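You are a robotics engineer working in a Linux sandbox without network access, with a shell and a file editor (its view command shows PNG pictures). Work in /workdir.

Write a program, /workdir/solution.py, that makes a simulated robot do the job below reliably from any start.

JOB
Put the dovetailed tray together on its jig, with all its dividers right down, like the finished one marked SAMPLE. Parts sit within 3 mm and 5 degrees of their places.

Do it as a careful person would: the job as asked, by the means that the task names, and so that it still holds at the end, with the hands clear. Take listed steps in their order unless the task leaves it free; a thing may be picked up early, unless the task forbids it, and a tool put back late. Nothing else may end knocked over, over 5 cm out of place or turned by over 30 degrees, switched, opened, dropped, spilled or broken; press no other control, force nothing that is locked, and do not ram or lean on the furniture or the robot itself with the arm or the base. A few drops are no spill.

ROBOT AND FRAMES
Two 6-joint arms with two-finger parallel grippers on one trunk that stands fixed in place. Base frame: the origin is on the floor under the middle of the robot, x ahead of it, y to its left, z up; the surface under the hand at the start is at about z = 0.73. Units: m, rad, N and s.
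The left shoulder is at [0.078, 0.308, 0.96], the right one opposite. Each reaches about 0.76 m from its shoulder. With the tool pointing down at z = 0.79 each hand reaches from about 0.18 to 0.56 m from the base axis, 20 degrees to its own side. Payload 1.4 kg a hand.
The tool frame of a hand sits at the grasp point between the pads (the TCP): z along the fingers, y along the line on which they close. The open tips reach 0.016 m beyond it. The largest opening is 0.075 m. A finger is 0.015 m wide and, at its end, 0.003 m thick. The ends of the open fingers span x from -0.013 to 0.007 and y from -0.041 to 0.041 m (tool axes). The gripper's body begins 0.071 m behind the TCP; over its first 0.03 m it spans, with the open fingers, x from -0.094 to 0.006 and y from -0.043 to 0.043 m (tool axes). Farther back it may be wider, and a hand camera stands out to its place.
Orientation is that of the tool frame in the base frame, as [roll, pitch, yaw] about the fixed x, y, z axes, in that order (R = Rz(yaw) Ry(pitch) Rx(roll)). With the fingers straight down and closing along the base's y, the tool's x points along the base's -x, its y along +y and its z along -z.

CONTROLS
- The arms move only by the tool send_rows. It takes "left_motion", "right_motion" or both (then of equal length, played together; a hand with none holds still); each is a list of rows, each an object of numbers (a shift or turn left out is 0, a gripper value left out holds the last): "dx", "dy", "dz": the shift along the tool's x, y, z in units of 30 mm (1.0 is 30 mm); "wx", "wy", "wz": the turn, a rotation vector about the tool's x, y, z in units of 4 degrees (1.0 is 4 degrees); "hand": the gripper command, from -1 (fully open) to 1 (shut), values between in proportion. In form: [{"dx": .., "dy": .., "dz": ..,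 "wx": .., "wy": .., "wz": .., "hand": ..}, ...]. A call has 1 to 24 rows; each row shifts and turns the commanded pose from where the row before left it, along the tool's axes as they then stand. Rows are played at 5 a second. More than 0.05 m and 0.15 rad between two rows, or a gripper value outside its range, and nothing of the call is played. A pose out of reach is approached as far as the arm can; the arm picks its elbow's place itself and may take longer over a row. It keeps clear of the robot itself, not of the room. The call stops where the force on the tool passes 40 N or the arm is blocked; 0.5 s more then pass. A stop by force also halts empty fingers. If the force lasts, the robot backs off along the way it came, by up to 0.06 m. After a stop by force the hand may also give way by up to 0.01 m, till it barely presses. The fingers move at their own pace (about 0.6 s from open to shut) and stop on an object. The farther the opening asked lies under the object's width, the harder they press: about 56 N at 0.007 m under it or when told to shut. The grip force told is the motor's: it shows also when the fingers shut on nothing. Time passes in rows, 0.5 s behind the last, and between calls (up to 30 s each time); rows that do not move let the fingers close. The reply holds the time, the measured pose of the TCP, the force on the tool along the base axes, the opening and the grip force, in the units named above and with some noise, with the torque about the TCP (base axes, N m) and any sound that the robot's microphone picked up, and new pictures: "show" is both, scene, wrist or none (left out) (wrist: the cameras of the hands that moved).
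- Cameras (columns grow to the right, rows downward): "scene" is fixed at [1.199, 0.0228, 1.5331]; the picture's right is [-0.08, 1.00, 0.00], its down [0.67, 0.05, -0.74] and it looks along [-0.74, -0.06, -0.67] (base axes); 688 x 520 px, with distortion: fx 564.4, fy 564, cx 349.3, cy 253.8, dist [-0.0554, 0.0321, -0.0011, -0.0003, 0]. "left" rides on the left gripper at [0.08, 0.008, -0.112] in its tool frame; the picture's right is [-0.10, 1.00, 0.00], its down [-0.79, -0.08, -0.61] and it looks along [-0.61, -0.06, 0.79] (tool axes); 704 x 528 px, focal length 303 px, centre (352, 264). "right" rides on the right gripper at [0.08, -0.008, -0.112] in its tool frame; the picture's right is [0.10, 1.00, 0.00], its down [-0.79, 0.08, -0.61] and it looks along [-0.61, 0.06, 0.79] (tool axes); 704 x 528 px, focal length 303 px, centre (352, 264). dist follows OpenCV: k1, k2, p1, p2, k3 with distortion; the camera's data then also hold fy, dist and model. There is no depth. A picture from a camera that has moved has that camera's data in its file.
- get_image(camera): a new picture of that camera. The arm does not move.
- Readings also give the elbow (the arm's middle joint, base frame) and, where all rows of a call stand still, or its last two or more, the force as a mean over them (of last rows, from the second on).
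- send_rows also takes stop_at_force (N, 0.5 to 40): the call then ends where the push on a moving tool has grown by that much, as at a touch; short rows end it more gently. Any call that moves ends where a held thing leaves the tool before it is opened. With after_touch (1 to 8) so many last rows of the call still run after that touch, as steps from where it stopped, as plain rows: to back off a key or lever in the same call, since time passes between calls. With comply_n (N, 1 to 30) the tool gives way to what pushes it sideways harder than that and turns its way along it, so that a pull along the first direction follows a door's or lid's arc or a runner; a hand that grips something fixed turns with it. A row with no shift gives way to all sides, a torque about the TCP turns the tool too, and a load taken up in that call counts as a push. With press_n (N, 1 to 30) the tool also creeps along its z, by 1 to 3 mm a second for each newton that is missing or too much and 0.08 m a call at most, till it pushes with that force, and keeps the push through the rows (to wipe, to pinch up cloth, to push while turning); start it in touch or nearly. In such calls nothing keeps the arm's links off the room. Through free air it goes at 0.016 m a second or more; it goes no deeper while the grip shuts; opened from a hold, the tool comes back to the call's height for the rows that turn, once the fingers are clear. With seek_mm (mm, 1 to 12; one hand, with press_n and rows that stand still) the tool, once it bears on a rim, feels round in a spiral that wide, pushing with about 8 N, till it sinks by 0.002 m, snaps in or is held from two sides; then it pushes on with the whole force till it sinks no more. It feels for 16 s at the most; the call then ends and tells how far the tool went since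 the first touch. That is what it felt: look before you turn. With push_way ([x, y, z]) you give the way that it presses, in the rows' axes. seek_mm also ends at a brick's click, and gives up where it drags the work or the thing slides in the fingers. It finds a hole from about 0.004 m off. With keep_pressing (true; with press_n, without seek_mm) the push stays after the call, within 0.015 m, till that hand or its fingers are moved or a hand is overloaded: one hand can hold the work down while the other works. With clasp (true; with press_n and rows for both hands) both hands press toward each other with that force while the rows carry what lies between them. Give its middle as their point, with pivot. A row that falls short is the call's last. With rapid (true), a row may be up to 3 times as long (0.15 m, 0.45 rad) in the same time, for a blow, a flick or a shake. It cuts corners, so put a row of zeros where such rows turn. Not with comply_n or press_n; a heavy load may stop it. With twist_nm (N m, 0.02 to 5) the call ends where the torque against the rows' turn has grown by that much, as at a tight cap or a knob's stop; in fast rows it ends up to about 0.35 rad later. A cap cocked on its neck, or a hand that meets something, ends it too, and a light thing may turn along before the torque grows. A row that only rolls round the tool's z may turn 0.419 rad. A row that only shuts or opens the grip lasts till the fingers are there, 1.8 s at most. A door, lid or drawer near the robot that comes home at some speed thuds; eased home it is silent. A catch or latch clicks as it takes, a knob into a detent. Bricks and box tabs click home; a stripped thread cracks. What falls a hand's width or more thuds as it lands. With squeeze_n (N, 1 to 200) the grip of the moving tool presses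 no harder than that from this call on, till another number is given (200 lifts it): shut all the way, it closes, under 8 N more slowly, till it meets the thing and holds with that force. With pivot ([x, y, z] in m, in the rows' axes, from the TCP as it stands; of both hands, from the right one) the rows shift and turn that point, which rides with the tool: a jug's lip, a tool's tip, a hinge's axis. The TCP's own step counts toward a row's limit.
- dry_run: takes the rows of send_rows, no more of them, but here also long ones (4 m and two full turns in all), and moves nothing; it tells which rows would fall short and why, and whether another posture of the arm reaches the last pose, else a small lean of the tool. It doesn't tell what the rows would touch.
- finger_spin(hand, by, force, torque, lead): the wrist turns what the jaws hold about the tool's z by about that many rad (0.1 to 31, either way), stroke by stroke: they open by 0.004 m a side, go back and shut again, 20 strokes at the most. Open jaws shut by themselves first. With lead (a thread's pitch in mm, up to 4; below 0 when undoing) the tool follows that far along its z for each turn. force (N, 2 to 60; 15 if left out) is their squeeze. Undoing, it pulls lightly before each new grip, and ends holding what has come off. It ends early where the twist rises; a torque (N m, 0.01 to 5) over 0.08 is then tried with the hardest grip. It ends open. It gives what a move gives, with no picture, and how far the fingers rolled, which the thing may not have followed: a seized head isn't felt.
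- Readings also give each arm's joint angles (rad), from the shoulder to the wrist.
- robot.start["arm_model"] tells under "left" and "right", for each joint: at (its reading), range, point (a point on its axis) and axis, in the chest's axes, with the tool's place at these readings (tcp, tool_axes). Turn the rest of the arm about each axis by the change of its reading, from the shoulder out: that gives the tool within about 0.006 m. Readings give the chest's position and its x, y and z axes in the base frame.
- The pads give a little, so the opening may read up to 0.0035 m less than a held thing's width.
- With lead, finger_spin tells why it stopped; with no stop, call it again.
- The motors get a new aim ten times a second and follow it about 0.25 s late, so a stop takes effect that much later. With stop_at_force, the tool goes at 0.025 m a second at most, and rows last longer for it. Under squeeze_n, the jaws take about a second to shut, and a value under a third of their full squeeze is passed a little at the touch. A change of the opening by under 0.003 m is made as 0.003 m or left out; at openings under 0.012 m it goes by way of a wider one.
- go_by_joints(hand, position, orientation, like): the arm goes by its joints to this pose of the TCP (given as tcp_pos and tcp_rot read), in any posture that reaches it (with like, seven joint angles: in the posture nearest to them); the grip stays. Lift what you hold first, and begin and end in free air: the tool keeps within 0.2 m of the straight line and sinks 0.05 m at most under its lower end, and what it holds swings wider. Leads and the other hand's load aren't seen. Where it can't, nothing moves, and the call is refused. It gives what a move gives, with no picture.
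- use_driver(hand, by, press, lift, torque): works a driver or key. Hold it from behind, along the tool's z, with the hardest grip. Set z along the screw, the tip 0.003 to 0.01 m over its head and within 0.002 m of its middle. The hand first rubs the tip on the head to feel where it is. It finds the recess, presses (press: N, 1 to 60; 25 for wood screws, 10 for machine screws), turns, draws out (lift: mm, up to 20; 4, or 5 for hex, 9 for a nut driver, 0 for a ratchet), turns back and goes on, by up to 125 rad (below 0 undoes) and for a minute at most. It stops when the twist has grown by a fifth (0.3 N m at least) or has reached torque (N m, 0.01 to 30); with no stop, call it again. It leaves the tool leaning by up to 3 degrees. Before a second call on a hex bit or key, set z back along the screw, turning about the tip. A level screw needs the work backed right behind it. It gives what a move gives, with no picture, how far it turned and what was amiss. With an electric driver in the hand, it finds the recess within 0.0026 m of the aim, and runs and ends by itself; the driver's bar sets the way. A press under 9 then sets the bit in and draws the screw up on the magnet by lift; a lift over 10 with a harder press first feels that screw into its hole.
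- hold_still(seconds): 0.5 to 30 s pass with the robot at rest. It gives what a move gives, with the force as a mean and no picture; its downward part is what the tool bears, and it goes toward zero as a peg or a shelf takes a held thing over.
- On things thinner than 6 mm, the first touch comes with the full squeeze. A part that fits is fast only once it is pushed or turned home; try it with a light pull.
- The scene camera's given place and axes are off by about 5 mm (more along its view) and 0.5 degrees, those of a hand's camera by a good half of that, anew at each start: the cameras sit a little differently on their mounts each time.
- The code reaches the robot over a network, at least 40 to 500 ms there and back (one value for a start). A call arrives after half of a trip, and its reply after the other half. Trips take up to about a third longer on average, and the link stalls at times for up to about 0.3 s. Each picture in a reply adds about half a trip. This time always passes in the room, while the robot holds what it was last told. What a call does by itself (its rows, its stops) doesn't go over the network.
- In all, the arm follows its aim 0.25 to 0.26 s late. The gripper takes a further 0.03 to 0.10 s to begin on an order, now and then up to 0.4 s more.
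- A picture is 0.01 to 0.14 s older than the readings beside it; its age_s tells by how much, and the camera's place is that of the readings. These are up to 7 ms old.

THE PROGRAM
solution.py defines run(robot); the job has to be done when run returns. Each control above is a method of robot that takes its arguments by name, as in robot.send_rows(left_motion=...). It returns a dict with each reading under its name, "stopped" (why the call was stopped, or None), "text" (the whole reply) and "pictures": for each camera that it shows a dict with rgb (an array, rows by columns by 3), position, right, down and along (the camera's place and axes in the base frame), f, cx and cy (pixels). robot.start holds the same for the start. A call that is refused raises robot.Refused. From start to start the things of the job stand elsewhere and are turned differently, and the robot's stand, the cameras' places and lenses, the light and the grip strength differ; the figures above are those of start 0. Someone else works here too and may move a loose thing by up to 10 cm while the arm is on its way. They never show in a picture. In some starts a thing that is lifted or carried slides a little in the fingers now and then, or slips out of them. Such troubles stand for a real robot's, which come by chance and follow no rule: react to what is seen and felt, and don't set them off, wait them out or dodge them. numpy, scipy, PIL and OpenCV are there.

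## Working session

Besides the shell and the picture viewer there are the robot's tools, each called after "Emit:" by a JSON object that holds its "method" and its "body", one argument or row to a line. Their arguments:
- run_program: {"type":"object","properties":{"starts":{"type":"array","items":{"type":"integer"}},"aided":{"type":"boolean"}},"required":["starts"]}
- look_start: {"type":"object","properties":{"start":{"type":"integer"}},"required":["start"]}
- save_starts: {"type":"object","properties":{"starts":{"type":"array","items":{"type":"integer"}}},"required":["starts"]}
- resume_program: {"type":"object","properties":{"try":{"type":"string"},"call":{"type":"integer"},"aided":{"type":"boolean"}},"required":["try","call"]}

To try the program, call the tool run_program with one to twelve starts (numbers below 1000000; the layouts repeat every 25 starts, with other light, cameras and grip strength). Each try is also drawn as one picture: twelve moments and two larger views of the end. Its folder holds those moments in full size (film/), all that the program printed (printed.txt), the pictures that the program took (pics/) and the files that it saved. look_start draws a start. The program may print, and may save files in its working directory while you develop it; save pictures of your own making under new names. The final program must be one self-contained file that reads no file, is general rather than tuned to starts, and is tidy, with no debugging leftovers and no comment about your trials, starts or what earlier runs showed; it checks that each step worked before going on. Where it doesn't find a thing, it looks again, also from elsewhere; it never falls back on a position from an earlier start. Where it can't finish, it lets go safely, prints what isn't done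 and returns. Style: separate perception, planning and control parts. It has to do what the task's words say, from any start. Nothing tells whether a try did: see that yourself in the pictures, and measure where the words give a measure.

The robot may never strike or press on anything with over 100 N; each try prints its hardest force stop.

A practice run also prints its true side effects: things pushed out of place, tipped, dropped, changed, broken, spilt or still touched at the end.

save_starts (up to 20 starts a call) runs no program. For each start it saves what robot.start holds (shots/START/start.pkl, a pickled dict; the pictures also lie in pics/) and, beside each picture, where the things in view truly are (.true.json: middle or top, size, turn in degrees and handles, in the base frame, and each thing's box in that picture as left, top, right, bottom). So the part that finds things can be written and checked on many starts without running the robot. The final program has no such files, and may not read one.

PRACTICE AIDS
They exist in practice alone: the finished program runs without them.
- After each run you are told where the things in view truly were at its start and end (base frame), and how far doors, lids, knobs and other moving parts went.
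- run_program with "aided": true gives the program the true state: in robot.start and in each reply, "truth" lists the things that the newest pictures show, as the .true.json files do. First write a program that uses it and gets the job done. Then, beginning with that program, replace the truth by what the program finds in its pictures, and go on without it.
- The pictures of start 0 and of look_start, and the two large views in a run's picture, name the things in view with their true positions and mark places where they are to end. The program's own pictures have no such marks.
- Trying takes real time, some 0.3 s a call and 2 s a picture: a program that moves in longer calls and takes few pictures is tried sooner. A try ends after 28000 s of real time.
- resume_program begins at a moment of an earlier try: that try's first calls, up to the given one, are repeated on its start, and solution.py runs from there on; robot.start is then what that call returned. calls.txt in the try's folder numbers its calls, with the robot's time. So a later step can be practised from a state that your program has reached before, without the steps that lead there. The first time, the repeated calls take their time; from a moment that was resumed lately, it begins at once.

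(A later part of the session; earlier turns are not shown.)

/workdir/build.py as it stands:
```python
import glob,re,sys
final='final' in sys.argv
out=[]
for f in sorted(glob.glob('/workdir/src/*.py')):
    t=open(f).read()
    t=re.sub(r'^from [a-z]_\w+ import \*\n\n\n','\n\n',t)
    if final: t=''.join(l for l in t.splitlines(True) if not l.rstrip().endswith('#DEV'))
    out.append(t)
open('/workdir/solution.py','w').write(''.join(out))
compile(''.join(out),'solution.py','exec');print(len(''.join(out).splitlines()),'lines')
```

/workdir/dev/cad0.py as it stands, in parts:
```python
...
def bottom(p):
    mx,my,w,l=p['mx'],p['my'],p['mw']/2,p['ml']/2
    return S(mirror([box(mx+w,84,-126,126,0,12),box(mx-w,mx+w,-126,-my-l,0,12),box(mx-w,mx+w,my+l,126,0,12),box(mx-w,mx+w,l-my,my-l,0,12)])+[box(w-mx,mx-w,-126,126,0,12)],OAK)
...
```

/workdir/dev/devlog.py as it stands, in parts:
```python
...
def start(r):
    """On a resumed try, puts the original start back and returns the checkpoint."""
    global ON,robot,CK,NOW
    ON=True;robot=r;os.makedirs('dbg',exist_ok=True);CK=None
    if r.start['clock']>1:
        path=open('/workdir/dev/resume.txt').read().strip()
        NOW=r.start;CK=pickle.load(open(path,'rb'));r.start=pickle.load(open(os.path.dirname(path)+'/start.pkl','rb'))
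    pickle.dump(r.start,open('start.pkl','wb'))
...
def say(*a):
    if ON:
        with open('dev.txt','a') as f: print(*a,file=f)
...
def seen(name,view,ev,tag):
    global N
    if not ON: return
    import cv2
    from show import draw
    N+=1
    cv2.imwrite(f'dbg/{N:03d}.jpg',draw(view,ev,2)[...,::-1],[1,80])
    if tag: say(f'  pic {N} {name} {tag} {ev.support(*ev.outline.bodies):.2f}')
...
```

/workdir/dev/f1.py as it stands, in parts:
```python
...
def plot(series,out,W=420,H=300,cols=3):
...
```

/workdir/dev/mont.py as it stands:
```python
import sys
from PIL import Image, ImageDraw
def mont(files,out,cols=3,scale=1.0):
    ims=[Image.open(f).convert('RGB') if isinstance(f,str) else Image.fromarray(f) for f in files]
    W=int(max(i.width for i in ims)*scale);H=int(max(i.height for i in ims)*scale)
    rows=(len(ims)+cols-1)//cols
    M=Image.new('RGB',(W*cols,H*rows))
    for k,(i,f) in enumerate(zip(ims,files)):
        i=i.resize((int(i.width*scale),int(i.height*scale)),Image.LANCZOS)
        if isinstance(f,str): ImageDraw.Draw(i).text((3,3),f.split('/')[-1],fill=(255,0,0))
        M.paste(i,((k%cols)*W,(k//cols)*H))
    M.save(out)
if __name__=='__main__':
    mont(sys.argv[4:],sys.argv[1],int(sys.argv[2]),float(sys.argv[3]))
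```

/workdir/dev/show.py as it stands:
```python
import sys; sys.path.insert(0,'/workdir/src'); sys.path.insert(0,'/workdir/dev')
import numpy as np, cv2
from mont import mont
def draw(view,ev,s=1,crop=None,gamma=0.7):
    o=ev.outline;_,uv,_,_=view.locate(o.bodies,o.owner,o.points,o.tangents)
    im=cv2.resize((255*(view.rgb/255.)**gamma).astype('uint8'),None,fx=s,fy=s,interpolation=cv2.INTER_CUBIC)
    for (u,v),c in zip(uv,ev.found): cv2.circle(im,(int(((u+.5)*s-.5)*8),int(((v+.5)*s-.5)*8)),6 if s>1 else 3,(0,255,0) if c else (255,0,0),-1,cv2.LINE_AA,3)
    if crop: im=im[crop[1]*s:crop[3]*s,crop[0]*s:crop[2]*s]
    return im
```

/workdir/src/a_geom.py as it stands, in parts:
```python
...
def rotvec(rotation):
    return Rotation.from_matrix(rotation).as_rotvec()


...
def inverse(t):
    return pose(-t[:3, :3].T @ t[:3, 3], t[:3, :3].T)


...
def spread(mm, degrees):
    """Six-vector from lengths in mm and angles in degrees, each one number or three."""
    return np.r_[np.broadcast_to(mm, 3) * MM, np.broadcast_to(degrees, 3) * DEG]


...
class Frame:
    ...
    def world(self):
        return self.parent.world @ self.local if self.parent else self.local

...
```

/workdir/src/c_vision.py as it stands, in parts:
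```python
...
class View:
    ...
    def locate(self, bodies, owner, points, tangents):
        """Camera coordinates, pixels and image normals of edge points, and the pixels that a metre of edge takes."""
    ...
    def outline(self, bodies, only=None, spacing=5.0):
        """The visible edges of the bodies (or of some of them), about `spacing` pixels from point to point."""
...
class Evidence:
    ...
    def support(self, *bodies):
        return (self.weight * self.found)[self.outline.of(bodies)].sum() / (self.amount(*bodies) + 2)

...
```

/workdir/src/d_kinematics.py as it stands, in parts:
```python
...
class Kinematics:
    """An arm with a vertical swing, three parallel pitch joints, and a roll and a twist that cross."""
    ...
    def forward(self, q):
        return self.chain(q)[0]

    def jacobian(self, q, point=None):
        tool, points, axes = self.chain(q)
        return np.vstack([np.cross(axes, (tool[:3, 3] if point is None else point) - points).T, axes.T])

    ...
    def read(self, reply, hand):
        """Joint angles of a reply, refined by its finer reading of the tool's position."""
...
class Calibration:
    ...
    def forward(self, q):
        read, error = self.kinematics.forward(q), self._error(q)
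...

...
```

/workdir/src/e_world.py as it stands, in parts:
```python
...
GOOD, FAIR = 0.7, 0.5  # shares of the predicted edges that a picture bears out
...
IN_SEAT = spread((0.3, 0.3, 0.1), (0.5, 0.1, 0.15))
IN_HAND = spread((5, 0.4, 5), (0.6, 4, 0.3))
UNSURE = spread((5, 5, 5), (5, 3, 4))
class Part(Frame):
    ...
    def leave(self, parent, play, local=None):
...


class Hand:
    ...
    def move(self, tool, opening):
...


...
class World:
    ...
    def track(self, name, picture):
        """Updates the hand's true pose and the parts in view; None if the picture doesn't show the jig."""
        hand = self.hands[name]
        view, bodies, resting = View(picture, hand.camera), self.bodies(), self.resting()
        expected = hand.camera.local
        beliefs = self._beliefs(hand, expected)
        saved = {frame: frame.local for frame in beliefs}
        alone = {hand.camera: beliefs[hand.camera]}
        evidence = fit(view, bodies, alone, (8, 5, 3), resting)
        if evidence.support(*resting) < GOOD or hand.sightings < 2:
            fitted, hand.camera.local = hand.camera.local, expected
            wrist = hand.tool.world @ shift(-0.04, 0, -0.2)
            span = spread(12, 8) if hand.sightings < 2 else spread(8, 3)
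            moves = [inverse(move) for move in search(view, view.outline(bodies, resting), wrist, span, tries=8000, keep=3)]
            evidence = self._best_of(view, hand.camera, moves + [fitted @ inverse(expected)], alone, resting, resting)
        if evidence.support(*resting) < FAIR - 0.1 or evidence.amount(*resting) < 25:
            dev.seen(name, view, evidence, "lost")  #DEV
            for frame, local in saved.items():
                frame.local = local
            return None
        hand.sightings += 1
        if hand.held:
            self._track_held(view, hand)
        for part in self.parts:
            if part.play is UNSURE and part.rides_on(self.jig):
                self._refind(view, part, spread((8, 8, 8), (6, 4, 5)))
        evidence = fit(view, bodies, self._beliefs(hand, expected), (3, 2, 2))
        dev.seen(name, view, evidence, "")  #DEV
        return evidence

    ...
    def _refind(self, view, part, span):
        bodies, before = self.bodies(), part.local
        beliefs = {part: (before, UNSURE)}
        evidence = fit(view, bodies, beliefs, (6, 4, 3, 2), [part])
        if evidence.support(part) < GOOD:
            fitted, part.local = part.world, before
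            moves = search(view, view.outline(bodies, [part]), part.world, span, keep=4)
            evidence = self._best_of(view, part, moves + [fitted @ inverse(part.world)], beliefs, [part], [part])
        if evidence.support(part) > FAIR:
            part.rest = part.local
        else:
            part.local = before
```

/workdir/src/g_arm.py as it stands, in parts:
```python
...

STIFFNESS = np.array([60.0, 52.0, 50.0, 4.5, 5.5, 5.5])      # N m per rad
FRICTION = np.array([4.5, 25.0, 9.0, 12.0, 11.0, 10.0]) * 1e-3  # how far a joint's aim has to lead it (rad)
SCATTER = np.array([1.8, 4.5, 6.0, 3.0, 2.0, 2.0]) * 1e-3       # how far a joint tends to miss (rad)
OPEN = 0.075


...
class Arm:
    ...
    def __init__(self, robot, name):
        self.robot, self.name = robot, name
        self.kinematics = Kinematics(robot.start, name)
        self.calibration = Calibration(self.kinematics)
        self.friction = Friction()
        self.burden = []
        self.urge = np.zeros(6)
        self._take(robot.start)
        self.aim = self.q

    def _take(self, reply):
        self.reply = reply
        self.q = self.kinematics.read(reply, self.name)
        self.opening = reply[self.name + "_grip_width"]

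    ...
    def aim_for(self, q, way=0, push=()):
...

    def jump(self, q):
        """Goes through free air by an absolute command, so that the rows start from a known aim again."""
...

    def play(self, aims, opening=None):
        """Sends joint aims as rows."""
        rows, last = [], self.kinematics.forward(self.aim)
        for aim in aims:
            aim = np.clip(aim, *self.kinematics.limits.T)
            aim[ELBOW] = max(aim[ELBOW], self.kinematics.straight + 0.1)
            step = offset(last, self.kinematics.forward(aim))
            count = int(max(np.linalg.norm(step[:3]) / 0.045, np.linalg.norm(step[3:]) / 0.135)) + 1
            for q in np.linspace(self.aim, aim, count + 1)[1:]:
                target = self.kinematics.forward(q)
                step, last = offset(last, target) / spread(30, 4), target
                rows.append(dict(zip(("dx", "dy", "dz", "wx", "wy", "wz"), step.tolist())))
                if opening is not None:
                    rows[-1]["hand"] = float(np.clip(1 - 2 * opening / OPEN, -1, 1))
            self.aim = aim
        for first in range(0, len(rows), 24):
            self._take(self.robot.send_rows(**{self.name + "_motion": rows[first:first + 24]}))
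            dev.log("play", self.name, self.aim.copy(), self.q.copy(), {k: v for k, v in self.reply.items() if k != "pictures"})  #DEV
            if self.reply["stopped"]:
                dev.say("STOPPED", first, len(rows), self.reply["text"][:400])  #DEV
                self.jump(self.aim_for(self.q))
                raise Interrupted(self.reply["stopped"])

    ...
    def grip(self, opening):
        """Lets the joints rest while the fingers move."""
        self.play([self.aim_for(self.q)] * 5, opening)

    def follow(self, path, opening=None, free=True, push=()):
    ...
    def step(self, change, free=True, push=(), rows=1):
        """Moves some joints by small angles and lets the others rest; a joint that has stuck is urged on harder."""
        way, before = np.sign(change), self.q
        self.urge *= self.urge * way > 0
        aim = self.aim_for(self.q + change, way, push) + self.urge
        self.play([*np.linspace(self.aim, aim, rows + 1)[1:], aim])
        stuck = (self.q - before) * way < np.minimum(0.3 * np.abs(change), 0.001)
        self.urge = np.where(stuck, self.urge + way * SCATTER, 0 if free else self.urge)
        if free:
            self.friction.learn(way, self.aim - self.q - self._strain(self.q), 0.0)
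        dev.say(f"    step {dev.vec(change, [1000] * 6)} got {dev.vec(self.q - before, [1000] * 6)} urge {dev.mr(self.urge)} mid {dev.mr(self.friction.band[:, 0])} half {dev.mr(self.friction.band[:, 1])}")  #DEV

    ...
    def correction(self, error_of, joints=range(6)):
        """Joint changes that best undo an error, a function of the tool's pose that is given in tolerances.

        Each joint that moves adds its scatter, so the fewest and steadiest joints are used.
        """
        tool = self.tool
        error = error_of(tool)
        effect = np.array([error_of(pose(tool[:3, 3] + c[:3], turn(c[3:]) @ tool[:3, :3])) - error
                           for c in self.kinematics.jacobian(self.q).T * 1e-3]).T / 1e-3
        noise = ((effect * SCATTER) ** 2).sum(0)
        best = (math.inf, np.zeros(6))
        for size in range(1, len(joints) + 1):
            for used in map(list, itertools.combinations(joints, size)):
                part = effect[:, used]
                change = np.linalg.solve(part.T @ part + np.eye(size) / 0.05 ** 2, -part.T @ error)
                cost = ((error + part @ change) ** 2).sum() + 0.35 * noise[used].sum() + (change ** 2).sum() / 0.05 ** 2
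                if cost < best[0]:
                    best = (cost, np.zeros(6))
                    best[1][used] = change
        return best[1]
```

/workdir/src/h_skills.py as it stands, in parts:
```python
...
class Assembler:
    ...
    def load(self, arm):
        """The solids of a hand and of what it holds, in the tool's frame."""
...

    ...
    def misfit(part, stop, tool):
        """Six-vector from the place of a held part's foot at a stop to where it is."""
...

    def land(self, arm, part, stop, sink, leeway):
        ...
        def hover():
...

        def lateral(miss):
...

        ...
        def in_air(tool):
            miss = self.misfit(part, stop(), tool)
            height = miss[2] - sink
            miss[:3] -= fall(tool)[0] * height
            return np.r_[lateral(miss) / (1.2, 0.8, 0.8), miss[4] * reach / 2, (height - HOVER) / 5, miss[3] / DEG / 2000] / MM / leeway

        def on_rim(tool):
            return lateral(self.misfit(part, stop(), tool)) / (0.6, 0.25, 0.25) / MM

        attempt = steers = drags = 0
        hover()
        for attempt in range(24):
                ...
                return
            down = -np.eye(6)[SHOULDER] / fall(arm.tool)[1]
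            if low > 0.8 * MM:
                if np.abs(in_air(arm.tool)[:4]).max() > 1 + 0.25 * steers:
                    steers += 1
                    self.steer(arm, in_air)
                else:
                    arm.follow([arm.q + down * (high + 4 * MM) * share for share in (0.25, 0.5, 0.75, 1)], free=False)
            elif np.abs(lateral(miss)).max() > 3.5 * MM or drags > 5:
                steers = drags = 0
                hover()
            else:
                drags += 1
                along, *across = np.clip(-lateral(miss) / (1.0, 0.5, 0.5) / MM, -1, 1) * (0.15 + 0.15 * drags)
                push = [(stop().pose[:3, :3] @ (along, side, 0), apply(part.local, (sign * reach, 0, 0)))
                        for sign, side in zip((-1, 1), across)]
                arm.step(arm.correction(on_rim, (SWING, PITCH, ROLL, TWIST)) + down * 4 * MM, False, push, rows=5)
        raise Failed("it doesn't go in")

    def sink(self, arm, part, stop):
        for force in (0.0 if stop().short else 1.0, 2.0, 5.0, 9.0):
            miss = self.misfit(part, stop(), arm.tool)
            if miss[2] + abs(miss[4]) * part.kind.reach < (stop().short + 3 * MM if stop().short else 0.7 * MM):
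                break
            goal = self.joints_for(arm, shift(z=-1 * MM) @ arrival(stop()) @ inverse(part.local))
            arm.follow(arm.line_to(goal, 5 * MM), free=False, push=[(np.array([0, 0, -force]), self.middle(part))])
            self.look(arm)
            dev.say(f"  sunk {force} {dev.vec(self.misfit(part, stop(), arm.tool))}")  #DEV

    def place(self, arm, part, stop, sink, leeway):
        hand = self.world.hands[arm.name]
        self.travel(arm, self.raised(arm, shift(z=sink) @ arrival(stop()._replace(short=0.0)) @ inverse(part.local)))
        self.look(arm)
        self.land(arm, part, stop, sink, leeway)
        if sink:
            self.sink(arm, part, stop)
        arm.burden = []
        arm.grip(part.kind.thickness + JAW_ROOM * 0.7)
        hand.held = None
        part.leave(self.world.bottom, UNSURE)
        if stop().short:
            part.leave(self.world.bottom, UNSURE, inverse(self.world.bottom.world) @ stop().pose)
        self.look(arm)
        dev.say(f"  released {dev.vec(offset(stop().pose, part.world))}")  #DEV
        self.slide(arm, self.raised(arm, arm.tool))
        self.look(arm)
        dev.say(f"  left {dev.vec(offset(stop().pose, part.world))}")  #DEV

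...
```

```bash
cd /workdir && cat > dev/f7.py <<'EOF'
from f1 import *
series=[[[],[]] for _ in range(6)]
sets=[[] for _ in range(6)]
for run in sys.argv[1:]:
  s=pickle.load(open(run+'/start.pkl','rb'));L=pickle.load(open(run+'/log.pkl','rb'))
  for h in HANDS:
    k=Kinematics(s,h);P=[x for x in L if x[0]=='look' and x[1]==h];X=[];Y=[]
    for a,b in zip(P,P[1:]):
        dq=b[2]-a[2]
        if abs(dq).max()>.12: continue
        J=k.jacobian(b[2]);Ta,Tb=k.forward(a[2]),k.forward(b[2])
        e=np.r_[(b[3][:3,3]-Tb[:3,3])-(a[3][:3,3]-Ta[:3,3]),rotvec(b[3][:3,:3]@Tb[:3,:3].T)-rotvec(a[3][:3,:3]@Ta[:3,:3].T)]
        W=1/np.r_[[.0003]*3,[.001]*3]
        d=np.linalg.solve((J.T*W**2)@J+np.eye(6)/.006**2,(J.T*W**2)@e)
        X.append(dq);Y.append(d)
    if X:
      X=np.array(X)*1000;Y=np.array(Y)*1000
      for j in range(6): sets[j].append((np.clip(X[:,j],-40,40),np.clip(Y[:,j],-15,15)))
plot([(f'J{j+1}',sets[j]) for j in range(6)],'pics/a.png',W=500,H=380)
EOF
python dev/f7.py runs/010_start3 runs/010_start5; awk '/== near side/,/sunk/' runs/010_start3/dev.txt | cut -c1-190 | tail -42
```

```text
    aligned [-0.9 0.5 -0.7 -0.1 -0.2 0.3]
  gripped 13.4 58.0
  pic 40 t=143 0.92/733 surprise [0.7 0.3 0.5 -0.0 0.2 -0.1] held 0.91/121 [0.1 0.0 -0.0 -0.0 -0.2 0.0] off [0.0 0.0 0.0 -0.0 -0.0 0.0]
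  follow left n=11 miss [2 -3 6 -11 0 2] F [-2.2, 0.4, -4.8] mid [-1 -7 6 -10 -0 1] half [5 24 14 12 10 12]
  pic 41 t=146 0.93/874 surprise [0.6 0.6 0.1 0.0 -0.0 -0.0] held 0.87/119 [0.2 0.0 -0.1 -0.0 -0.2 -0.0] off [0.0 0.0 0.0 -0.0 0.0 -0.0]
  follow left n=14 miss [1 -14 20 -17 -4 7] F [-9.7, 6.6, -3.7] mid [-1 5 -2 2 4 -5] half [5 24 15 14 10 13]
  pic 42 t=151 0.95/473 surprise [0.1 -0.5 1.2 -0.5 0.5 0.3] held 0.92/82 [-0.3 -0.0 0.3 -0.1 0.1 -0.1] off [0.0 -0.0 0.0 -0.1 0.0 -0.1]
  follow left n=8 miss [1 2 -5 7 1 -7] F [-0.4, -0.4, 1.4] mid [-2 3 -0 -2 3 -1] half [5 24 15 15 10 12]
  pic 43 t=154 0.94/337 surprise [-1.0 -1.2 0.4 0.1 0.1 0.0] held 0.97/96 [0.8 -0.0 -0.5 0.1 -0.4 -0.1] off [0.0 -0.0 0.0 0.1 -0.0 -0.1]
  land: lat [2.1 -1.2 -2.3] low 6.7 high 7.3 pitch -0.2 roll 0.0
    err [0.2 -4.3 -5.7 -0.1 0.2 0.0]
    step [0.0 3.0 0.0 -10.9 13.3 4.9] got [1.5 0.4 0.5 -15.4 10.7 4.3] urge [0 5 0 0 0 0] mid [-2 4 -0 -0 5 -0] half [5 24 15 15 11 13]
    err [1.4 0.3 -0.2 -0.2 0.2 0.5]
    step [0.0 0.0 0.0 3.8 6.0 1.6] got [1.1 -0.4 -0.2 6.2 10.4 8.3] urge [0 0 0 0 0 0] mid [-2 4 -0 -1 3 -3] half [5 24 15 14 10 12]
    err [-0.6 -1.3 -0.1 0.3 0.2 0.5]
    step [0.0 0.0 0.0 0.0 0.0 -7.6] got [-1.1 -0.0 -0.1 1.9 -0.8 -8.1] urge [0 0 0 0 0 0] mid [-2 4 -0 -1 3 -3] half [5 24 15 14 10 11]
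    err [-1.1 -0.4 -0.5 0.3 0.2 0.5]
    step [0.0 3.1 0.0 -3.9 -3.8 0.0] got [-1.0 0.6 0.4 -11.9 -3.0 -0.3] urge [0 5 0 0 0 0] mid [-2 6 -0 2 3 -3] half [5 24 15 13 10 11]
  pic 44 t=159 0.94/364 surprise [0.3 0.2 0.1 0.1 0.0 0.0] held 0.95/58 [0.1 -0.0 -0.0 0.1 -0.1 -0.1] off [0.0 -0.0 0.0 0.1 -0.0 -0.1]
  land: lat [1.7 4.5 4.3] low 6.8 high 7.5 pitch 0.2 roll 1.3
    err [-0.2 2.8 2.5 0.2 0.2 0.6]
    step [0.0 2.9 0.0 4.5 -6.8 2.7] got [-0.1 12.6 -0.3 13.8 -4.9 1.2] urge [0 0 0 0 0 0] mid [-2 3 -0 -1 2 -2] half [5 24 15 12 11 12]
    err [-1.6 -1.9 -2.1 0.7 -0.9 -0.0]
    step [0.0 -9.1 0.0 -8.5 -2.5 0.0] got [-0.4 -2.4 -0.3 -5.0 -1.7 -0.4] urge [0 0 0 0 0 0] mid [-2 0 -0 -3 2 -2] half [5 26 15 12 11 12]
    err [-0.7 -0.5 -0.8 0.4 -0.6 0.1]
  pic 45 t=162 0.95/327 surprise [0.6 -0.7 0.8 0.1 0.2 0.0] held 0.97/95 [0.6 -0.0 -0.3 0.0 -0.3 -0.1] off [0.0 -0.0 0.0 0.0 -0.0 -0.1]
  land: lat [-0.1 -0.3 -0.6] low 0.7 high 2.3 pitch 0.6 roll 0.1
    step [0.0 9.1 0.0 0.0 2.9 0.0] got [-0.4 5.2 -0.3 -9.4 7.8 -0.7] urge [0 0 0 0 0 0] mid [-2 0 -0 -3 2 -2] half [5 26 15 12 11 12]
  pic 46 t=164 0.92/327 surprise [-1.1 -0.1 -1.0 0.0 -0.3 -0.0] held 0.97/95 [0.6 -0.0 -0.3 0.0 -0.3 -0.1] off [0.0 -0.0 0.0 0.0 -0.0 -0.1]
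  land: lat [0.7 2.2 1.9] low 0.0 high 1.1 pitch 0.4 roll 0.5
    step [0.0 9.1 0.0 6.6 -3.1 2.2] got [-0.3 2.1 0.3 19.8 -8.0 11.8] urge [0 0 0 0 0 0] mid [-2 0 -0 -3 2 -2] half [5 26 15 12 11 12]
  pic 47 t=167 0.93/317 surprise [-1.2 2.1 -0.1 -0.5 -0.2 0.1] held 0.97/95 [0.7 -0.0 -0.4 0.0 -0.4 -0.1] off [0.0 -0.0 0.0 0.0 -0.0 -0.1]
  land: lat [-0.7 -2.5 -0.9] low -1.1 high 0.6 pitch 0.6 roll -0.4
    step [0.0 9.1 0.0 -5.1 0.0 -9.9] got [0.1 8.6 -5.5 -19.4 -1.0 -10.6] urge [0 0 0 0 0 0] mid [-2 0 -0 -3 2 -2] half [5 26 15 12 11 12]
  pic 48 t=169 0.94/323 surprise [2.2 -2.4 0.2 0.5 0.4 -0.2] held 0.96/94 [0.6 -0.0 -0.3 0.1 -0.4 -0.1] off [0.0 -0.0 0.0 0.1 -0.0 -0.1]
  land: lat [0.9 0.3 0.3] low -3.7 high -2.8 pitch 0.3 roll -0.1
    step [0.0 9.1 0.0 0.0 0.0 2.2] got [-0.6 7.0 0.2 17.2 4.5 1.9] urge [0 0 0 0 0 0] mid [-2 0 -0 -3 2 -2] half [5 26 15 12 11 12]
  pic 49 t=172 0.93/308 surprise [-3.6 2.4 -0.4 -0.3 -0.5 0.2] held 0.93/94 [0.6 -0.0 -0.3 0.1 -0.4 -0.1] off [0.0 -0.0 0.0 0.1 -0.0 -0.1]
  land: lat [-0.1 -0.8 -0.7] low -6.5 high -4.1 pitch 0.9 roll -0.7
  follow left n=1 miss [-3 2 -13 7 -11 -4] F [7.4, -6.3, -0.8] mid [-2 0 -0 -3 2 -2] half [5 26 15 12 11 12]
  pic 50 t=174 0.93/306 surprise [2.2 -1.7 0.6 0.3 0.6 -0.2] held 0.95/94 [0.7 -0.0 -0.4 0.0 -0.6 -0.1] off [0.0 -0.0 0.0 0.0 -0.0 -0.1]
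  sunk 1.0 [-0.1 -0.7 0.0 -0.6 -0.2 -0.0]
```

View /workdir/pics/a.png

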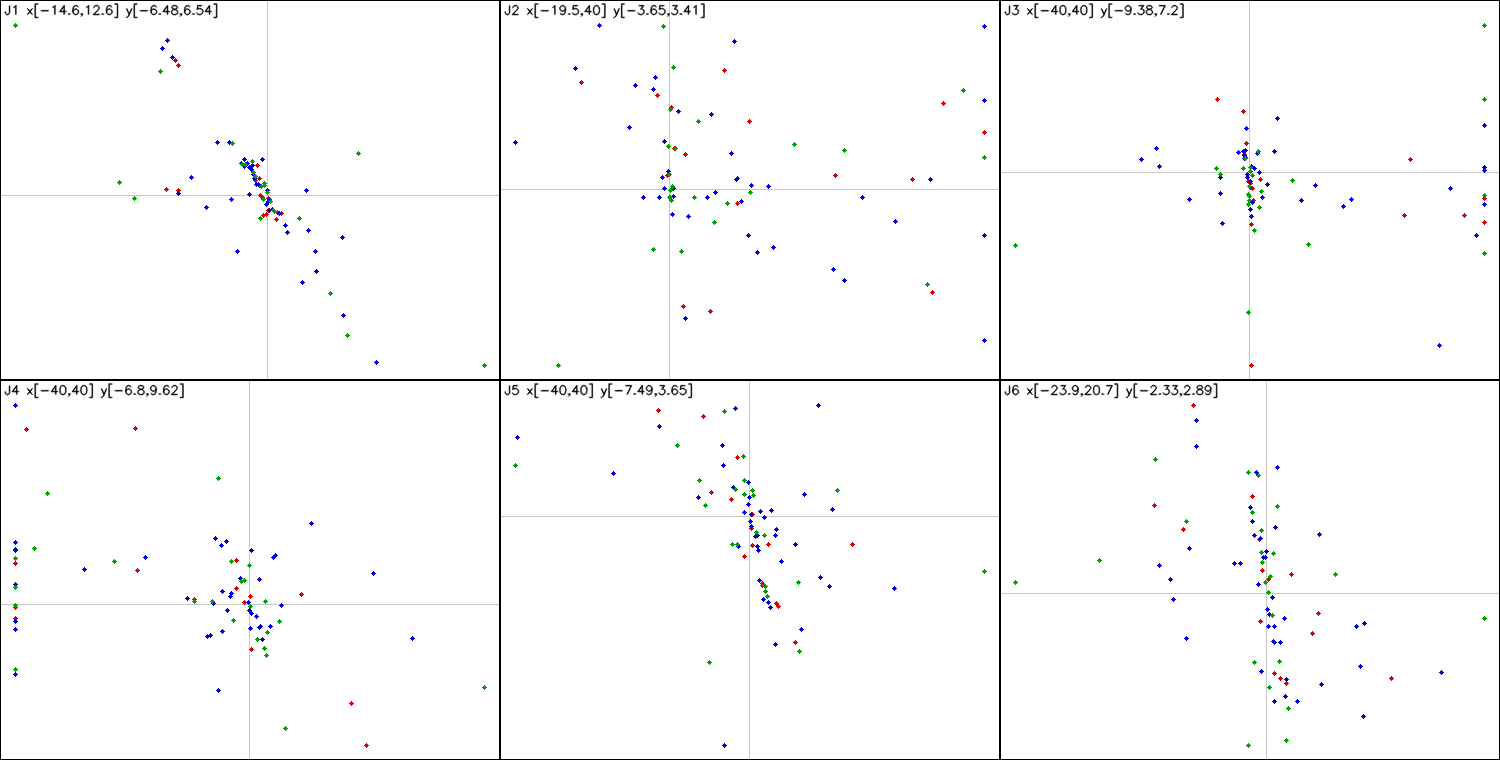

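```bash
cd /workdir && cat > dev/f7.py <<'EOF'
from f1 import *
sets=[[] for _ in range(6)]
for run in sys.argv[1:]:
  s=pickle.load(open(run+'/start.pkl','rb'));L=pickle.load(open(run+'/log.pkl','rb'))
  for h in HANDS:
    k=Kinematics(s,h);P=[];aim=None
    for x in L:
        if x[1]!=h: continue
        if x[0]=='play': aim=x[2];ff=x[4][h+'_finger_force']
        elif aim is not None: P.append((aim,ff,x[2],x[3]))
    X=[];Y=[]
    for a,b in zip(P,P[1:]):
        dq=b[2]-a[2]
        if abs(dq).max()>.12: continue
        J=k.jacobian(b[2]);Ta,Tb=k.forward(a[2]),k.forward(b[2])
        e=np.r_[(b[3][:3,3]-Tb[:3,3])-(a[3][:3,3]-Ta[:3,3]),rotvec(b[3][:3,:3]@Tb[:3,:3].T)-rotvec(a[3][:3,:3]@Ta[:3,:3].T)]
        W=1/np.r_[[.0003]*3,[.001]*3]
        d=np.linalg.solve((J.T*W**2)@J+np.eye(6)/.006**2,(J.T*W**2)@e)
        X.append([a[0]-a[2],b[0]-b[2]]);Y.append(d)
    if X:
      X=np.array(X)*1000;Y=np.array(Y)*1000
      for j in range(6):
        sets[j].append((np.clip(X[:,1,j]-X[:,0,j],-60,60),np.clip(Y[:,j],-15,15)))
        best=[]
        for w in (1,2,4,8,16,32,200):
            x=np.tanh(X[:,1,j]/w)-np.tanh(X[:,0,j]/w);c=x@Y[:,j]/(x@x);best.append((np.std(Y[:,j]-c*x),w,c))
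        print(run[-6:],h,j+1,len(x),'sd %.2f ->'%Y[:,j].std(),'%.2f w=%d c=%.1f'%min(best),' lin %.2f %.3f'%(best[-1][0],best[-1][2]/200))
plot([(f'J{j+1}',sets[j]) for j in range(6)],'pics/a.png',W=500,H=380)
EOF
python dev/f7.py runs/010_start3 runs/010_start5
```

```text
start3 left 1 16 sd 1.82 -> 1.56 w=200 c=-59.1  lin 1.56 -0.296
start3 left 2 16 sd 1.56 -> 1.12 w=4 c=-1.1  lin 1.24 -0.037
start3 left 3 16 sd 2.81 -> 2.23 w=2 c=-1.2  lin 2.53 -0.068
start3 left 4 16 sd 3.75 -> 1.48 w=16 c=-3.2  lin 1.72 -0.052
start3 left 5 16 sd 2.11 -> 0.94 w=200 c=-32.9  lin 0.94 -0.164
start3 left 6 16 sd 1.16 -> 0.76 w=8 c=-0.8  lin 0.78 -0.050
start3 right 1 41 sd 2.30 -> 1.45 w=16 c=-8.3  lin 1.47 -0.461
start3 right 2 41 sd 1.50 -> 1.01 w=16 c=-1.3  lin 1.02 -0.052
start3 right 3 41 sd 1.80 -> 1.78 w=1 c=0.2  lin 1.79 0.008
start3 right 4 41 sd 2.33 -> 2.32 w=200 c=-1.4  lin 2.32 -0.007
start3 right 5 41 sd 2.13 -> 1.68 w=32 c=-2.8  lin 1.69 -0.073
start3 right 6 41 sd 1.11 -> 0.90 w=16 c=-1.2  lin 0.91 -0.065
start5 left 1 24 sd 2.62 -> 1.25 w=8 c=-4.5  lin 1.36 -0.443
start5 left 2 24 sd 1.45 -> 1.43 w=32 c=0.5  lin 1.44 0.007
start5 left 3 24 sd 2.59 -> 2.46 w=1 c=0.7  lin 2.57 0.017
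start5 left 4 24 sd 2.67 -> 2.54 w=200 c=-7.0  lin 2.54 -0.035
start5 left 5 24 sd 2.06 -> 1.27 w=200 c=-14.7  lin 1.27 -0.074
start5 left 6 24 sd 1.22 -> 1.04 w=200 c=-11.4  lin 1.04 -0.057
```

```bash
cd /workdir && cat > dev/f8.py <<'EOF'
from f1 import *
for run in sys.argv[1:]:
  s=pickle.load(open(run+'/start.pkl','rb'));L=pickle.load(open(run+'/log.pkl','rb'))
  for h in HANDS:
    k=Kinematics(s,h);out=[]
    for b in (0,1,1.5,2,2.5,3,3.5,4,5):
        P=[];l=None
        for x in L:
            if x[1]!=h: continue
            q=x[3] if x[0]=='play' else x[2]
            if l is None: l=q
            if x[0]=='play':
                big=abs(q-l)>.05
                l=np.where(big,q-np.sign(x[2]-q)*b/1000,np.clip(l,q-b/1000,q+b/1000))
            else: P.append((l,x[3]))
        Y=[]
        for a,c in zip(P,P[1:]):
            if abs(a[0]-c[0]).max()>.12: continue
            J=k.jacobian(c[0]);Ta,Tb=k.forward(a[0]),k.forward(c[0])
            e=np.r_[(c[1][:3,3]-Tb[:3,3])-(a[1][:3,3]-Ta[:3,3]),rotvec(c[1][:3,:3]@Tb[:3,:3].T)-rotvec(a[1][:3,:3]@Ta[:3,:3].T)]
            W=1/np.r_[[.0003]*3,[.001]*3]
            Y.append(np.r_[np.linalg.solve((J.T*W**2)@J+np.eye(6)/.01**2,(J.T*W**2)@e),e[:3]]*1000)
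        if len(Y)>5: print(run[-6:],h,b,len(Y),np.sqrt((np.array(Y)**2).mean(0)))
EOF
python dev/f8.py runs/010_start3 runs/010_start5
```

```text
start3 left 0 16 [1.91 1.81 3.22 4.02 2.22 1.18 1.23 1.51 0.72]
start3 left 1 16 [1.22 1.29 2.84 3.2  1.08 0.6  0.95 1.06 0.46]
start3 left 1.5 16 [0.87 1.27 2.81 2.81 0.8  0.92 0.85 0.88 0.44]
start3 left 2 16 [0.61 1.29 2.87 2.44 0.81 1.31 0.81 0.72 0.46]
start3 left 2.5 16 [0.47 1.35 3.   2.11 1.03 1.73 0.79 0.63 0.51]
start3 left 3 16 [0.46 1.44 3.2  1.88 1.29 2.15 0.82 0.6  0.58]
start3 left 3.5 16 [0.61 1.57 3.34 1.81 1.7  2.57 0.87 0.6  0.66]
start3 left 4 16 [0.77 1.73 3.49 1.92 2.12 2.99 0.96 0.61 0.75]
start3 left 5 16 [1.31 2.1  3.88 2.56 2.58 3.36 1.19 0.76 0.98]
start3 right 0 41 [2.34 1.57 2.24 2.79 2.23 1.16 0.78 1.   0.78]
start3 right 1 41 [1.67 1.09 2.33 2.96 1.62 0.93 0.58 0.73 0.51]
start3 right 1.5 41 [1.46 1.13 2.47 3.16 1.62 1.17 0.57 0.64 0.48]
start3 right 2 41 [1.29 1.27 2.66 3.42 1.74 1.51 0.6  0.57 0.53]
start3 right 2.5 41 [1.17 1.47 2.83 3.71 1.95 1.91 0.67 0.52 0.61]
start3 right 3 41 [1.11 1.66 2.99 3.94 2.18 2.34 0.77 0.51 0.73]
start3 right 3.5 41 [1.1  1.83 3.17 4.13 2.45 2.75 0.87 0.54 0.83]
start3 right 4 41 [1.11 1.99 3.38 4.31 2.72 3.1  0.95 0.59 0.92]
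start3 right 5 41 [1.1  2.27 3.85 4.71 3.25 3.61 1.11 0.68 1.1 ]
start5 left 0 24 [2.65 1.87 3.58 3.15 2.15 1.26 1.06 1.15 0.44]
start5 left 1 24 [1.74 2.07 3.66 2.81 1.52 1.1  0.88 0.79 0.39]
start5 left 1.5 24 [1.3  2.2  3.78 2.76 1.52 1.36 0.85 0.63 0.48]
start5 left 2 24 [0.93 2.35 3.91 2.7  1.72 1.74 0.79 0.53 0.59]
start5 left 2.5 24 [0.65 2.52 4.06 2.74 1.95 2.17 0.77 0.47 0.71]
start5 left 3 24 [0.53 2.7  4.25 2.82 2.26 2.63 0.79 0.47 0.84]
start5 left 3.5 24 [0.54 2.88 4.46 2.88 2.63 3.1  0.84 0.5  0.94]
start5 left 4 24 [0.73 3.04 4.69 2.99 3.04 3.54 0.89 0.57 1.01]
start5 left 5 24 [1.33 3.41 5.18 3.38 3.63 4.36 0.96 0.74 1.19]
```

```bash
cd /workdir && awk '/lean -6/,/sunk/' runs/010_start5/dev.txt | cut -c1-200 | sed -n 8,42p
```

```text
  pic 20 t=70 0.87/543 surprise [-1.2 1.3 -0.2 0.2 -0.0 -0.2]
    aligned [0.1 0.1 -0.4 0.4 -0.2 0.2]
  gripped 13.5 53.0
  pic 21 t=72 0.89/429 surprise [0.3 -0.1 0.1 -0.1 0.0 0.1] held 0.77/114 [0.0 -0.1 0.2 -0.0 -0.0 -0.1] off [0.0 -0.1 0.0 -0.0 0.0 -0.1]
  follow left n=10 miss [-1 5 -9 20 -1 -1] F [0.3, 0.0, -4.1] mid [-0 2 -5 3 -6 -1] half [4 22 13 14 12 11]
  pic 22 t=75 0.94/525 surprise [0.7 -0.2 1.1 -0.1 -0.1 0.0] held 0.77/132 [-0.5 0.2 0.2 -0.2 0.7 0.1] off [0.0 0.2 0.0 -0.2 -0.0 0.1]
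  follow left n=12 miss [-2 -7 -6 -4 -4 -7] F [-13.3, 4.9, -2.2] mid [1 8 -3 7 -6 4] half [4 22 12 14 12 12]
  pic 23 t=79 0.87/338 surprise [1.6 -6.9 6.8 -0.7 0.4 -0.1] held 0.82/126 [-0.3 -0.2 -0.2 -0.2 0.5 -0.1] off [0.0 -0.2 0.0 -0.2 0.0 -0.1]
  follow left n=9 miss [-3 11 1 3 -11 -1] F [13.2, -3.1, -2.0] mid [1 1 -3 5 -6 5] half [4 24 12 14 12 12]
  pic 24 t=82 0.95/371 surprise [-1.6 4.1 -1.1 0.1 -0.0 0.0] held 0.88/74 [-0.4 -0.2 -0.3 -0.3 0.8 -0.1] off [0.0 -0.2 0.0 -0.3 0.0 -0.1]
  land: lat [2.3 7.1 6.9] low 2.0 high 3.5 pitch 0.5 roll 0.9
    err [2.1 10.1 9.8 0.4 -0.7 0.4]
    step [0.0 0.0 0.0 -31.6 1.6 1.4] got [-1.5 0.7 -0.6 -34.4 -0.7 7.5] urge [0 0 0 0 2 0] mid [1 1 -3 6 -4 2] half [4 24 12 14 12 12]
    err [0.5 -1.5 -0.1 0.8 -0.3 -0.4]
    step [0.0 0.0 0.0 0.0 -3.3 -7.4] got [-0.8 -0.0 0.1 -0.3 -8.5 -3.6] urge [0 0 0 0 0 0] mid [1 1 -3 6 -1 1] half [4 24 12 14 10 13]
    err [-0.4 -0.3 0.4 1.1 -0.2 -0.4]
    step [0.0 0.0 0.0 0.0 2.9 -4.0] got [-1.5 0.1 -0.3 -0.2 0.1 -8.1] urge [0 0 0 0 2 0] mid [1 1 -3 6 -0 2] half [4 24 12 14 11 12]
    err [0.2 0.1 -0.5 1.1 -0.2 -0.5]
    step [5.7 0.0 0.0 0.0 12.4 6.6] got [3.4 -0.2 0.5 0.3 2.2 2.9] urge [0 0 0 0 0 0] mid [2 1 -3 6 2 4] half [5 24 12 14 12 13]
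  pic 25 t=86 0.95/319 surprise [0.7 -0.7 -0.1 -0.1 0.1 0.0] held 0.85/119 [-0.3 -0.2 0.1 -0.2 0.6 -0.1] off [0.0 -0.2 0.0 -0.2 0.0 -0.1]
  land: lat [-2.1 -1.3 -1.9] low 3.7 high 7.7 pitch 1.4 roll -0.8
    err [-1.3 0.7 -0.1 1.0 -0.1 -0.4]
    step [0.0 0.0 0.0 2.7 8.1 2.9] got [-1.7 0.4 -0.6 1.0 -0.8 4.2] urge [0 0 0 0 2 0] mid [2 1 -3 7 5 3] half [5 24 12 14 12 13]
    err [-0.6 -0.3 0.0 1.0 -0.1 -0.3]
    step [0.0 0.0 0.0 0.0 2.3 -3.3] got [-1.0 -0.0 -0.1 0.0 0.5 -7.9] urge [0 0 0 0 4 0] mid [2 1 -3 7 6 5] half [5 24 12 14 13 12]
    err [-0.1 0.2 -0.8 1.0 -0.1 -0.4]
    step [0.0 0.0 0.0 0.0 0.0 3.2] got [0.3 -0.1 0.6 -1.1 -0.9 7.1] urge [0 0 0 0 0 0] mid [2 1 -3 7 6 3] half [5 24 12 14 13 11]
    err [-0.4 -0.7 -0.3 1.1 -0.1 -0.3]
    step [5.5 0.0 0.0 3.1 16.8 2.0] got [2.9 -0.0 0.3 5.2 16.0 3.2] urge [0 0 0 0 0 0] mid [3 1 -3 6 6 3] half [5 24 12 14 13 11]
  pic 26 t=91 0.94/304 surprise [-0.4 -0.3 -0.2 0.0 -0.0 -0.0] held 0.86/118 [-0.3 -0.2 0.4 -0.2 0.5 -0.2] off [0.0 -0.2 0.0 -0.2 0.0 -0.2]
  land: lat [1.3 -2.1 -1.3] low 3.9 high 5.2 pitch 0.5 roll -0.6
  follow left n=4 miss [-0 -12 1 2 0 -0] F [-4.3, 3.2, 1.7] mid [3 1 -3 6 6 3] half [5 24 12 14 13 11]
  pic 27 t=92 0.96/291 surprise [0.2 -0.2 -0.1 0.1 0.0 0.0] held 0.88/118 [-0.4 -0.2 0.4 -0.2 0.6 -0.2] off [0.0 -0.2 0.0 -0.2 0.0 -0.2]
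  land: lat [1.8 -0.2 0.5] low 0.4 high 1.7 pitch 0.5 roll -0.2
    step [-23.4 7.5 0.0 0.0 -68.6 -20.6] got [-14.6 0.2 -0.2 -5.4 -82.5 -23.9] urge [0 5 0 0 0 0] mid [3 1 -3 6 6 3] half [5 24 12 14 13 11]
```

```bash
cd /workdir && python - <<'EOF'
p='src/g_arm.py';t=open(p).read()
t=t.replace('''STIFFNESS = np.array([60.0, 52.0, 50.0, 4.5, 5.5, 5.5])      # N m per rad
FRICTION = np.array([4.5, 25.0, 9.0, 12.0, 11.0, 10.0]) * 1e-3  # how far a joint's aim has to lead it (rad)
SCATTER = np.array([1.8, 4.5, 6.0, 3.0, 2.0, 2.0]) * 1e-3       # how far a joint tends to miss (rad)
''','''STIFFNESS = np.array([60.0, 52.0, 50.0, 4.5, 5.5, 5.5])         # N m per rad
FRICTION = np.array([7.5, 24.0, 11.0, 13.0, 12.0, 11.0]) * 1e-3  # how far a joint's aim has to lead it (rad)
SCATTER = np.array([1.8, 4.5, 6.0, 4.0, 2.5, 2.5]) * 1e-3        # how far a joint tends to miss (rad)
BACKLASH = np.array([3.0, 0.8, 0.3, 1.5, 1.4, 0.7]) * 1e-3       # how far a motor turns before its joint does (rad)
''')
t=t.replace('''        self._take(robot.start)
        self.aim = self.q
''','''        self.q = self.aim = self.kinematics.read(robot.start, name)
        self._take(robot.start)
''')
t=t.replace('''        self.q = self.kinematics.read(reply, self.name)
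        self.opening''','''        self.motors = self.kinematics.read(reply, self.name)
        self.q = np.clip(self.q, self.motors - BACKLASH, self.motors + BACKLASH)
        self.opening''')
t=t.replace('''                dev.say("STOPPED", first, len(rows), self.reply["text"][:400])  #DEV
                self.jump(self.aim_for(self.q))
''','''                dev.say("STOPPED", first, len(rows), self.reply["stopped"])  #DEV
                self.aim = self.motors
''')
t=t.replace('''        """Lets the joints rest while the fingers move."""
        self.play([self.aim_for(self.q)] * 5, opening)
''','''        """Lets the joints come to rest, then moves the fingers."""
        self.play([self.aim_for(self.q)] * 2)
        self.play([self.aim] * 4, opening)
''')
t=t.replace('''        noise = ((effect * SCATTER) ** 2).sum(0)
''','''        leverage = (effect ** 2).sum(0)
        noise, doubt = leverage * SCATTER ** 2, leverage * 0.2 ** 2 + 1 / 0.05 ** 2
''').replace('''part.T @ part + np.eye(size) / 0.05 ** 2, -part''','''part.T @ part + np.diag(doubt[used]), -part''').replace('''0.35 * noise[used].sum() + (change ** 2).sum() / 0.05 ** 2''','''0.3 * noise[used].sum() + doubt[used] @ change ** 2''')
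t=t.replace("aim = self.aim_for(self.q + change, way, push) + self.urge","aim = self.aim_for(self.q + change, 0.9 * way, push) + self.urge")
open(p,'w').write(t)

p='src/e_world.py';t=open(p).read()
t=t.replace("IN_HAND = spread((5, 0.4, 5), (0.6, 4, 0.3))","IN_HAND = spread((2, 0.4, 2), (0.6, 1.5, 0.3))\nSINKING = spread((0.4, 0.4, 6), (0.5, 2, 0.2))\nLEANING = spread((0.4, 0.6, 3), (5, 1, 0.2))")
t=t.replace('''                self._refind(view, part, spread((8, 8, 8), (6, 4, 5)))
''','''                self._refind(view, part, spread((8, 8, 8), (6, 4, 5)))
            elif part.play is SINKING or part.play is LEANING:
                self._refind(view, part, 3 * part.play)
''').replace("        beliefs = {part: (before, UNSURE)}\n","        beliefs = {part: (part.rest, part.play)}\n").replace('''        if evidence.support(part) > FAIR:
            part.rest = part.local
        else:
            part.local = before''','''        if evidence.support(part) < FAIR:
            part.local = before
        elif part.play is UNSURE:
            part.rest = part.local''')
open(p,'w').write(t)

p='src/h_skills.py';t=open(p).read()
t=t.replace('''            return lateral(self.misfit(part, stop(), tool)) / (0.6, 0.25, 0.25) / MM

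        attempt = steers = drags = 0
''','''            miss = self.misfit(part, stop(), tool)
            return np.r_[lateral(miss) / (0.7, 0.3, 0.3), miss[4] * reach / 3, miss[3] / DEG / 2000] / MM

        attempt = steers = drags = stuck = 0
        before = np.full(3, math.inf)
''')
t=t.replace('''            elif np.abs(lateral(miss)).max() > 3.5 * MM or drags > 5:
                steers = drags = 0
                hover()
            else:
                drags += 1
                along, *across = np.clip(-lateral(miss) / (1.0, 0.5, 0.5) / MM, -1, 1) * (0.15 + 0.15 * drags)
''','''            elif np.abs(lateral(miss)).max() > 4 * MM or drags > 7:
                steers = drags = stuck = 0
                hover()
            else:
                drags += 1
                stuck = stuck + 1 if np.abs(lateral(miss) - before).max() < 0.4 * MM else max(0, stuck - 1)
                before = lateral(miss)
                along, *across = np.clip(-lateral(miss) / (1.0, 0.5, 0.5) / MM, -1, 1) * (0.04 + 0.15 * stuck)
''').replace("+ down * 4 * MM, False, push, rows=5)","+ down * (7 if high < -0.7 * MM else 4) * MM, False, push, rows=4)")
t=t.replace("for force in (0.0 if stop().short else 1.0, 2.0, 5.0, 9.0):","for force in (0.0 if stop().short else 1.0, 2.5, 6.0):")
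t=t.replace("else 0.7 * MM):\n                break","else 1.2 * MM):\n                break")
t=t.replace('''        part.leave(self.world.bottom, UNSURE)
        if stop().short:
            part.leave(self.world.bottom, UNSURE, inverse(self.world.bottom.world) @ stop().pose)
''','''        if sink:
            part.leave(self.world.bottom, LEANING if part.kind is SIDE else SINKING, inverse(self.world.bottom.world) @ stop().pose)
        else:
            part.leave(self.world.bottom, UNSURE)
''')
open(p,'w').write(t)
p='dev/devlog.py';t=open(p).read()
t=t.replace("cv2.imwrite(f'dbg/{N:03d}.jpg',draw(view,ev,2)[...,::-1],[1,80])","_,uv,_,_=view.locate(ev.outline.bodies,ev.outline.owner,ev.outline.points,ev.outline.tangents)\n    pickle.dump((cv2.imencode('.jpg',view.rgb,[1,88])[1],uv.astype('f4'),ev.found),open(f'dbg/{N:03d}.pkl','wb'))")
open(p,'w').write(t)
EOF
cat > dev/v.py <<'EOF'
"""v.py RUN cols scale n1 n2 ... -> pics/a.png"""
import sys,pickle,glob,cv2,numpy as np
from mont import mont
run=glob.glob(f'/workdir/runs/{sys.argv[1]}*')[0];s=float(sys.argv[3]);ims=[]
for n in sys.argv[4:]:
    f=f'{run}/dbg/{int(n):03d}.pkl' if int(n)>0 else sorted(glob.glob(run+'/dbg/*.pkl'))[int(n)]
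    j,uv,found=pickle.load(open(f,'rb'));im=cv2.imdecode(j,1)
    im=cv2.resize((255*(im/255.)**.75).astype('uint8'),None,fx=s,fy=s,interpolation=cv2.INTER_CUBIC)
    for (u,v),c in zip(uv,found): cv2.circle(im,(int(((u+.5)*s-.5)*8),int(((v+.5)*s-.5)*8)),6 if s>1.3 else 3,(0,255,0) if c else (255,0,0),-1,cv2.LINE_AA,3)
    cv2.putText(im,f[-7:-4],(4,16),0,.5,(255,0,0),1,cv2.LINE_AA);ims.append(im)
mont(ims,'/workdir/pics/a.png',int(sys.argv[2]))
EOF
python build.py
```

```text
1487 lines
```

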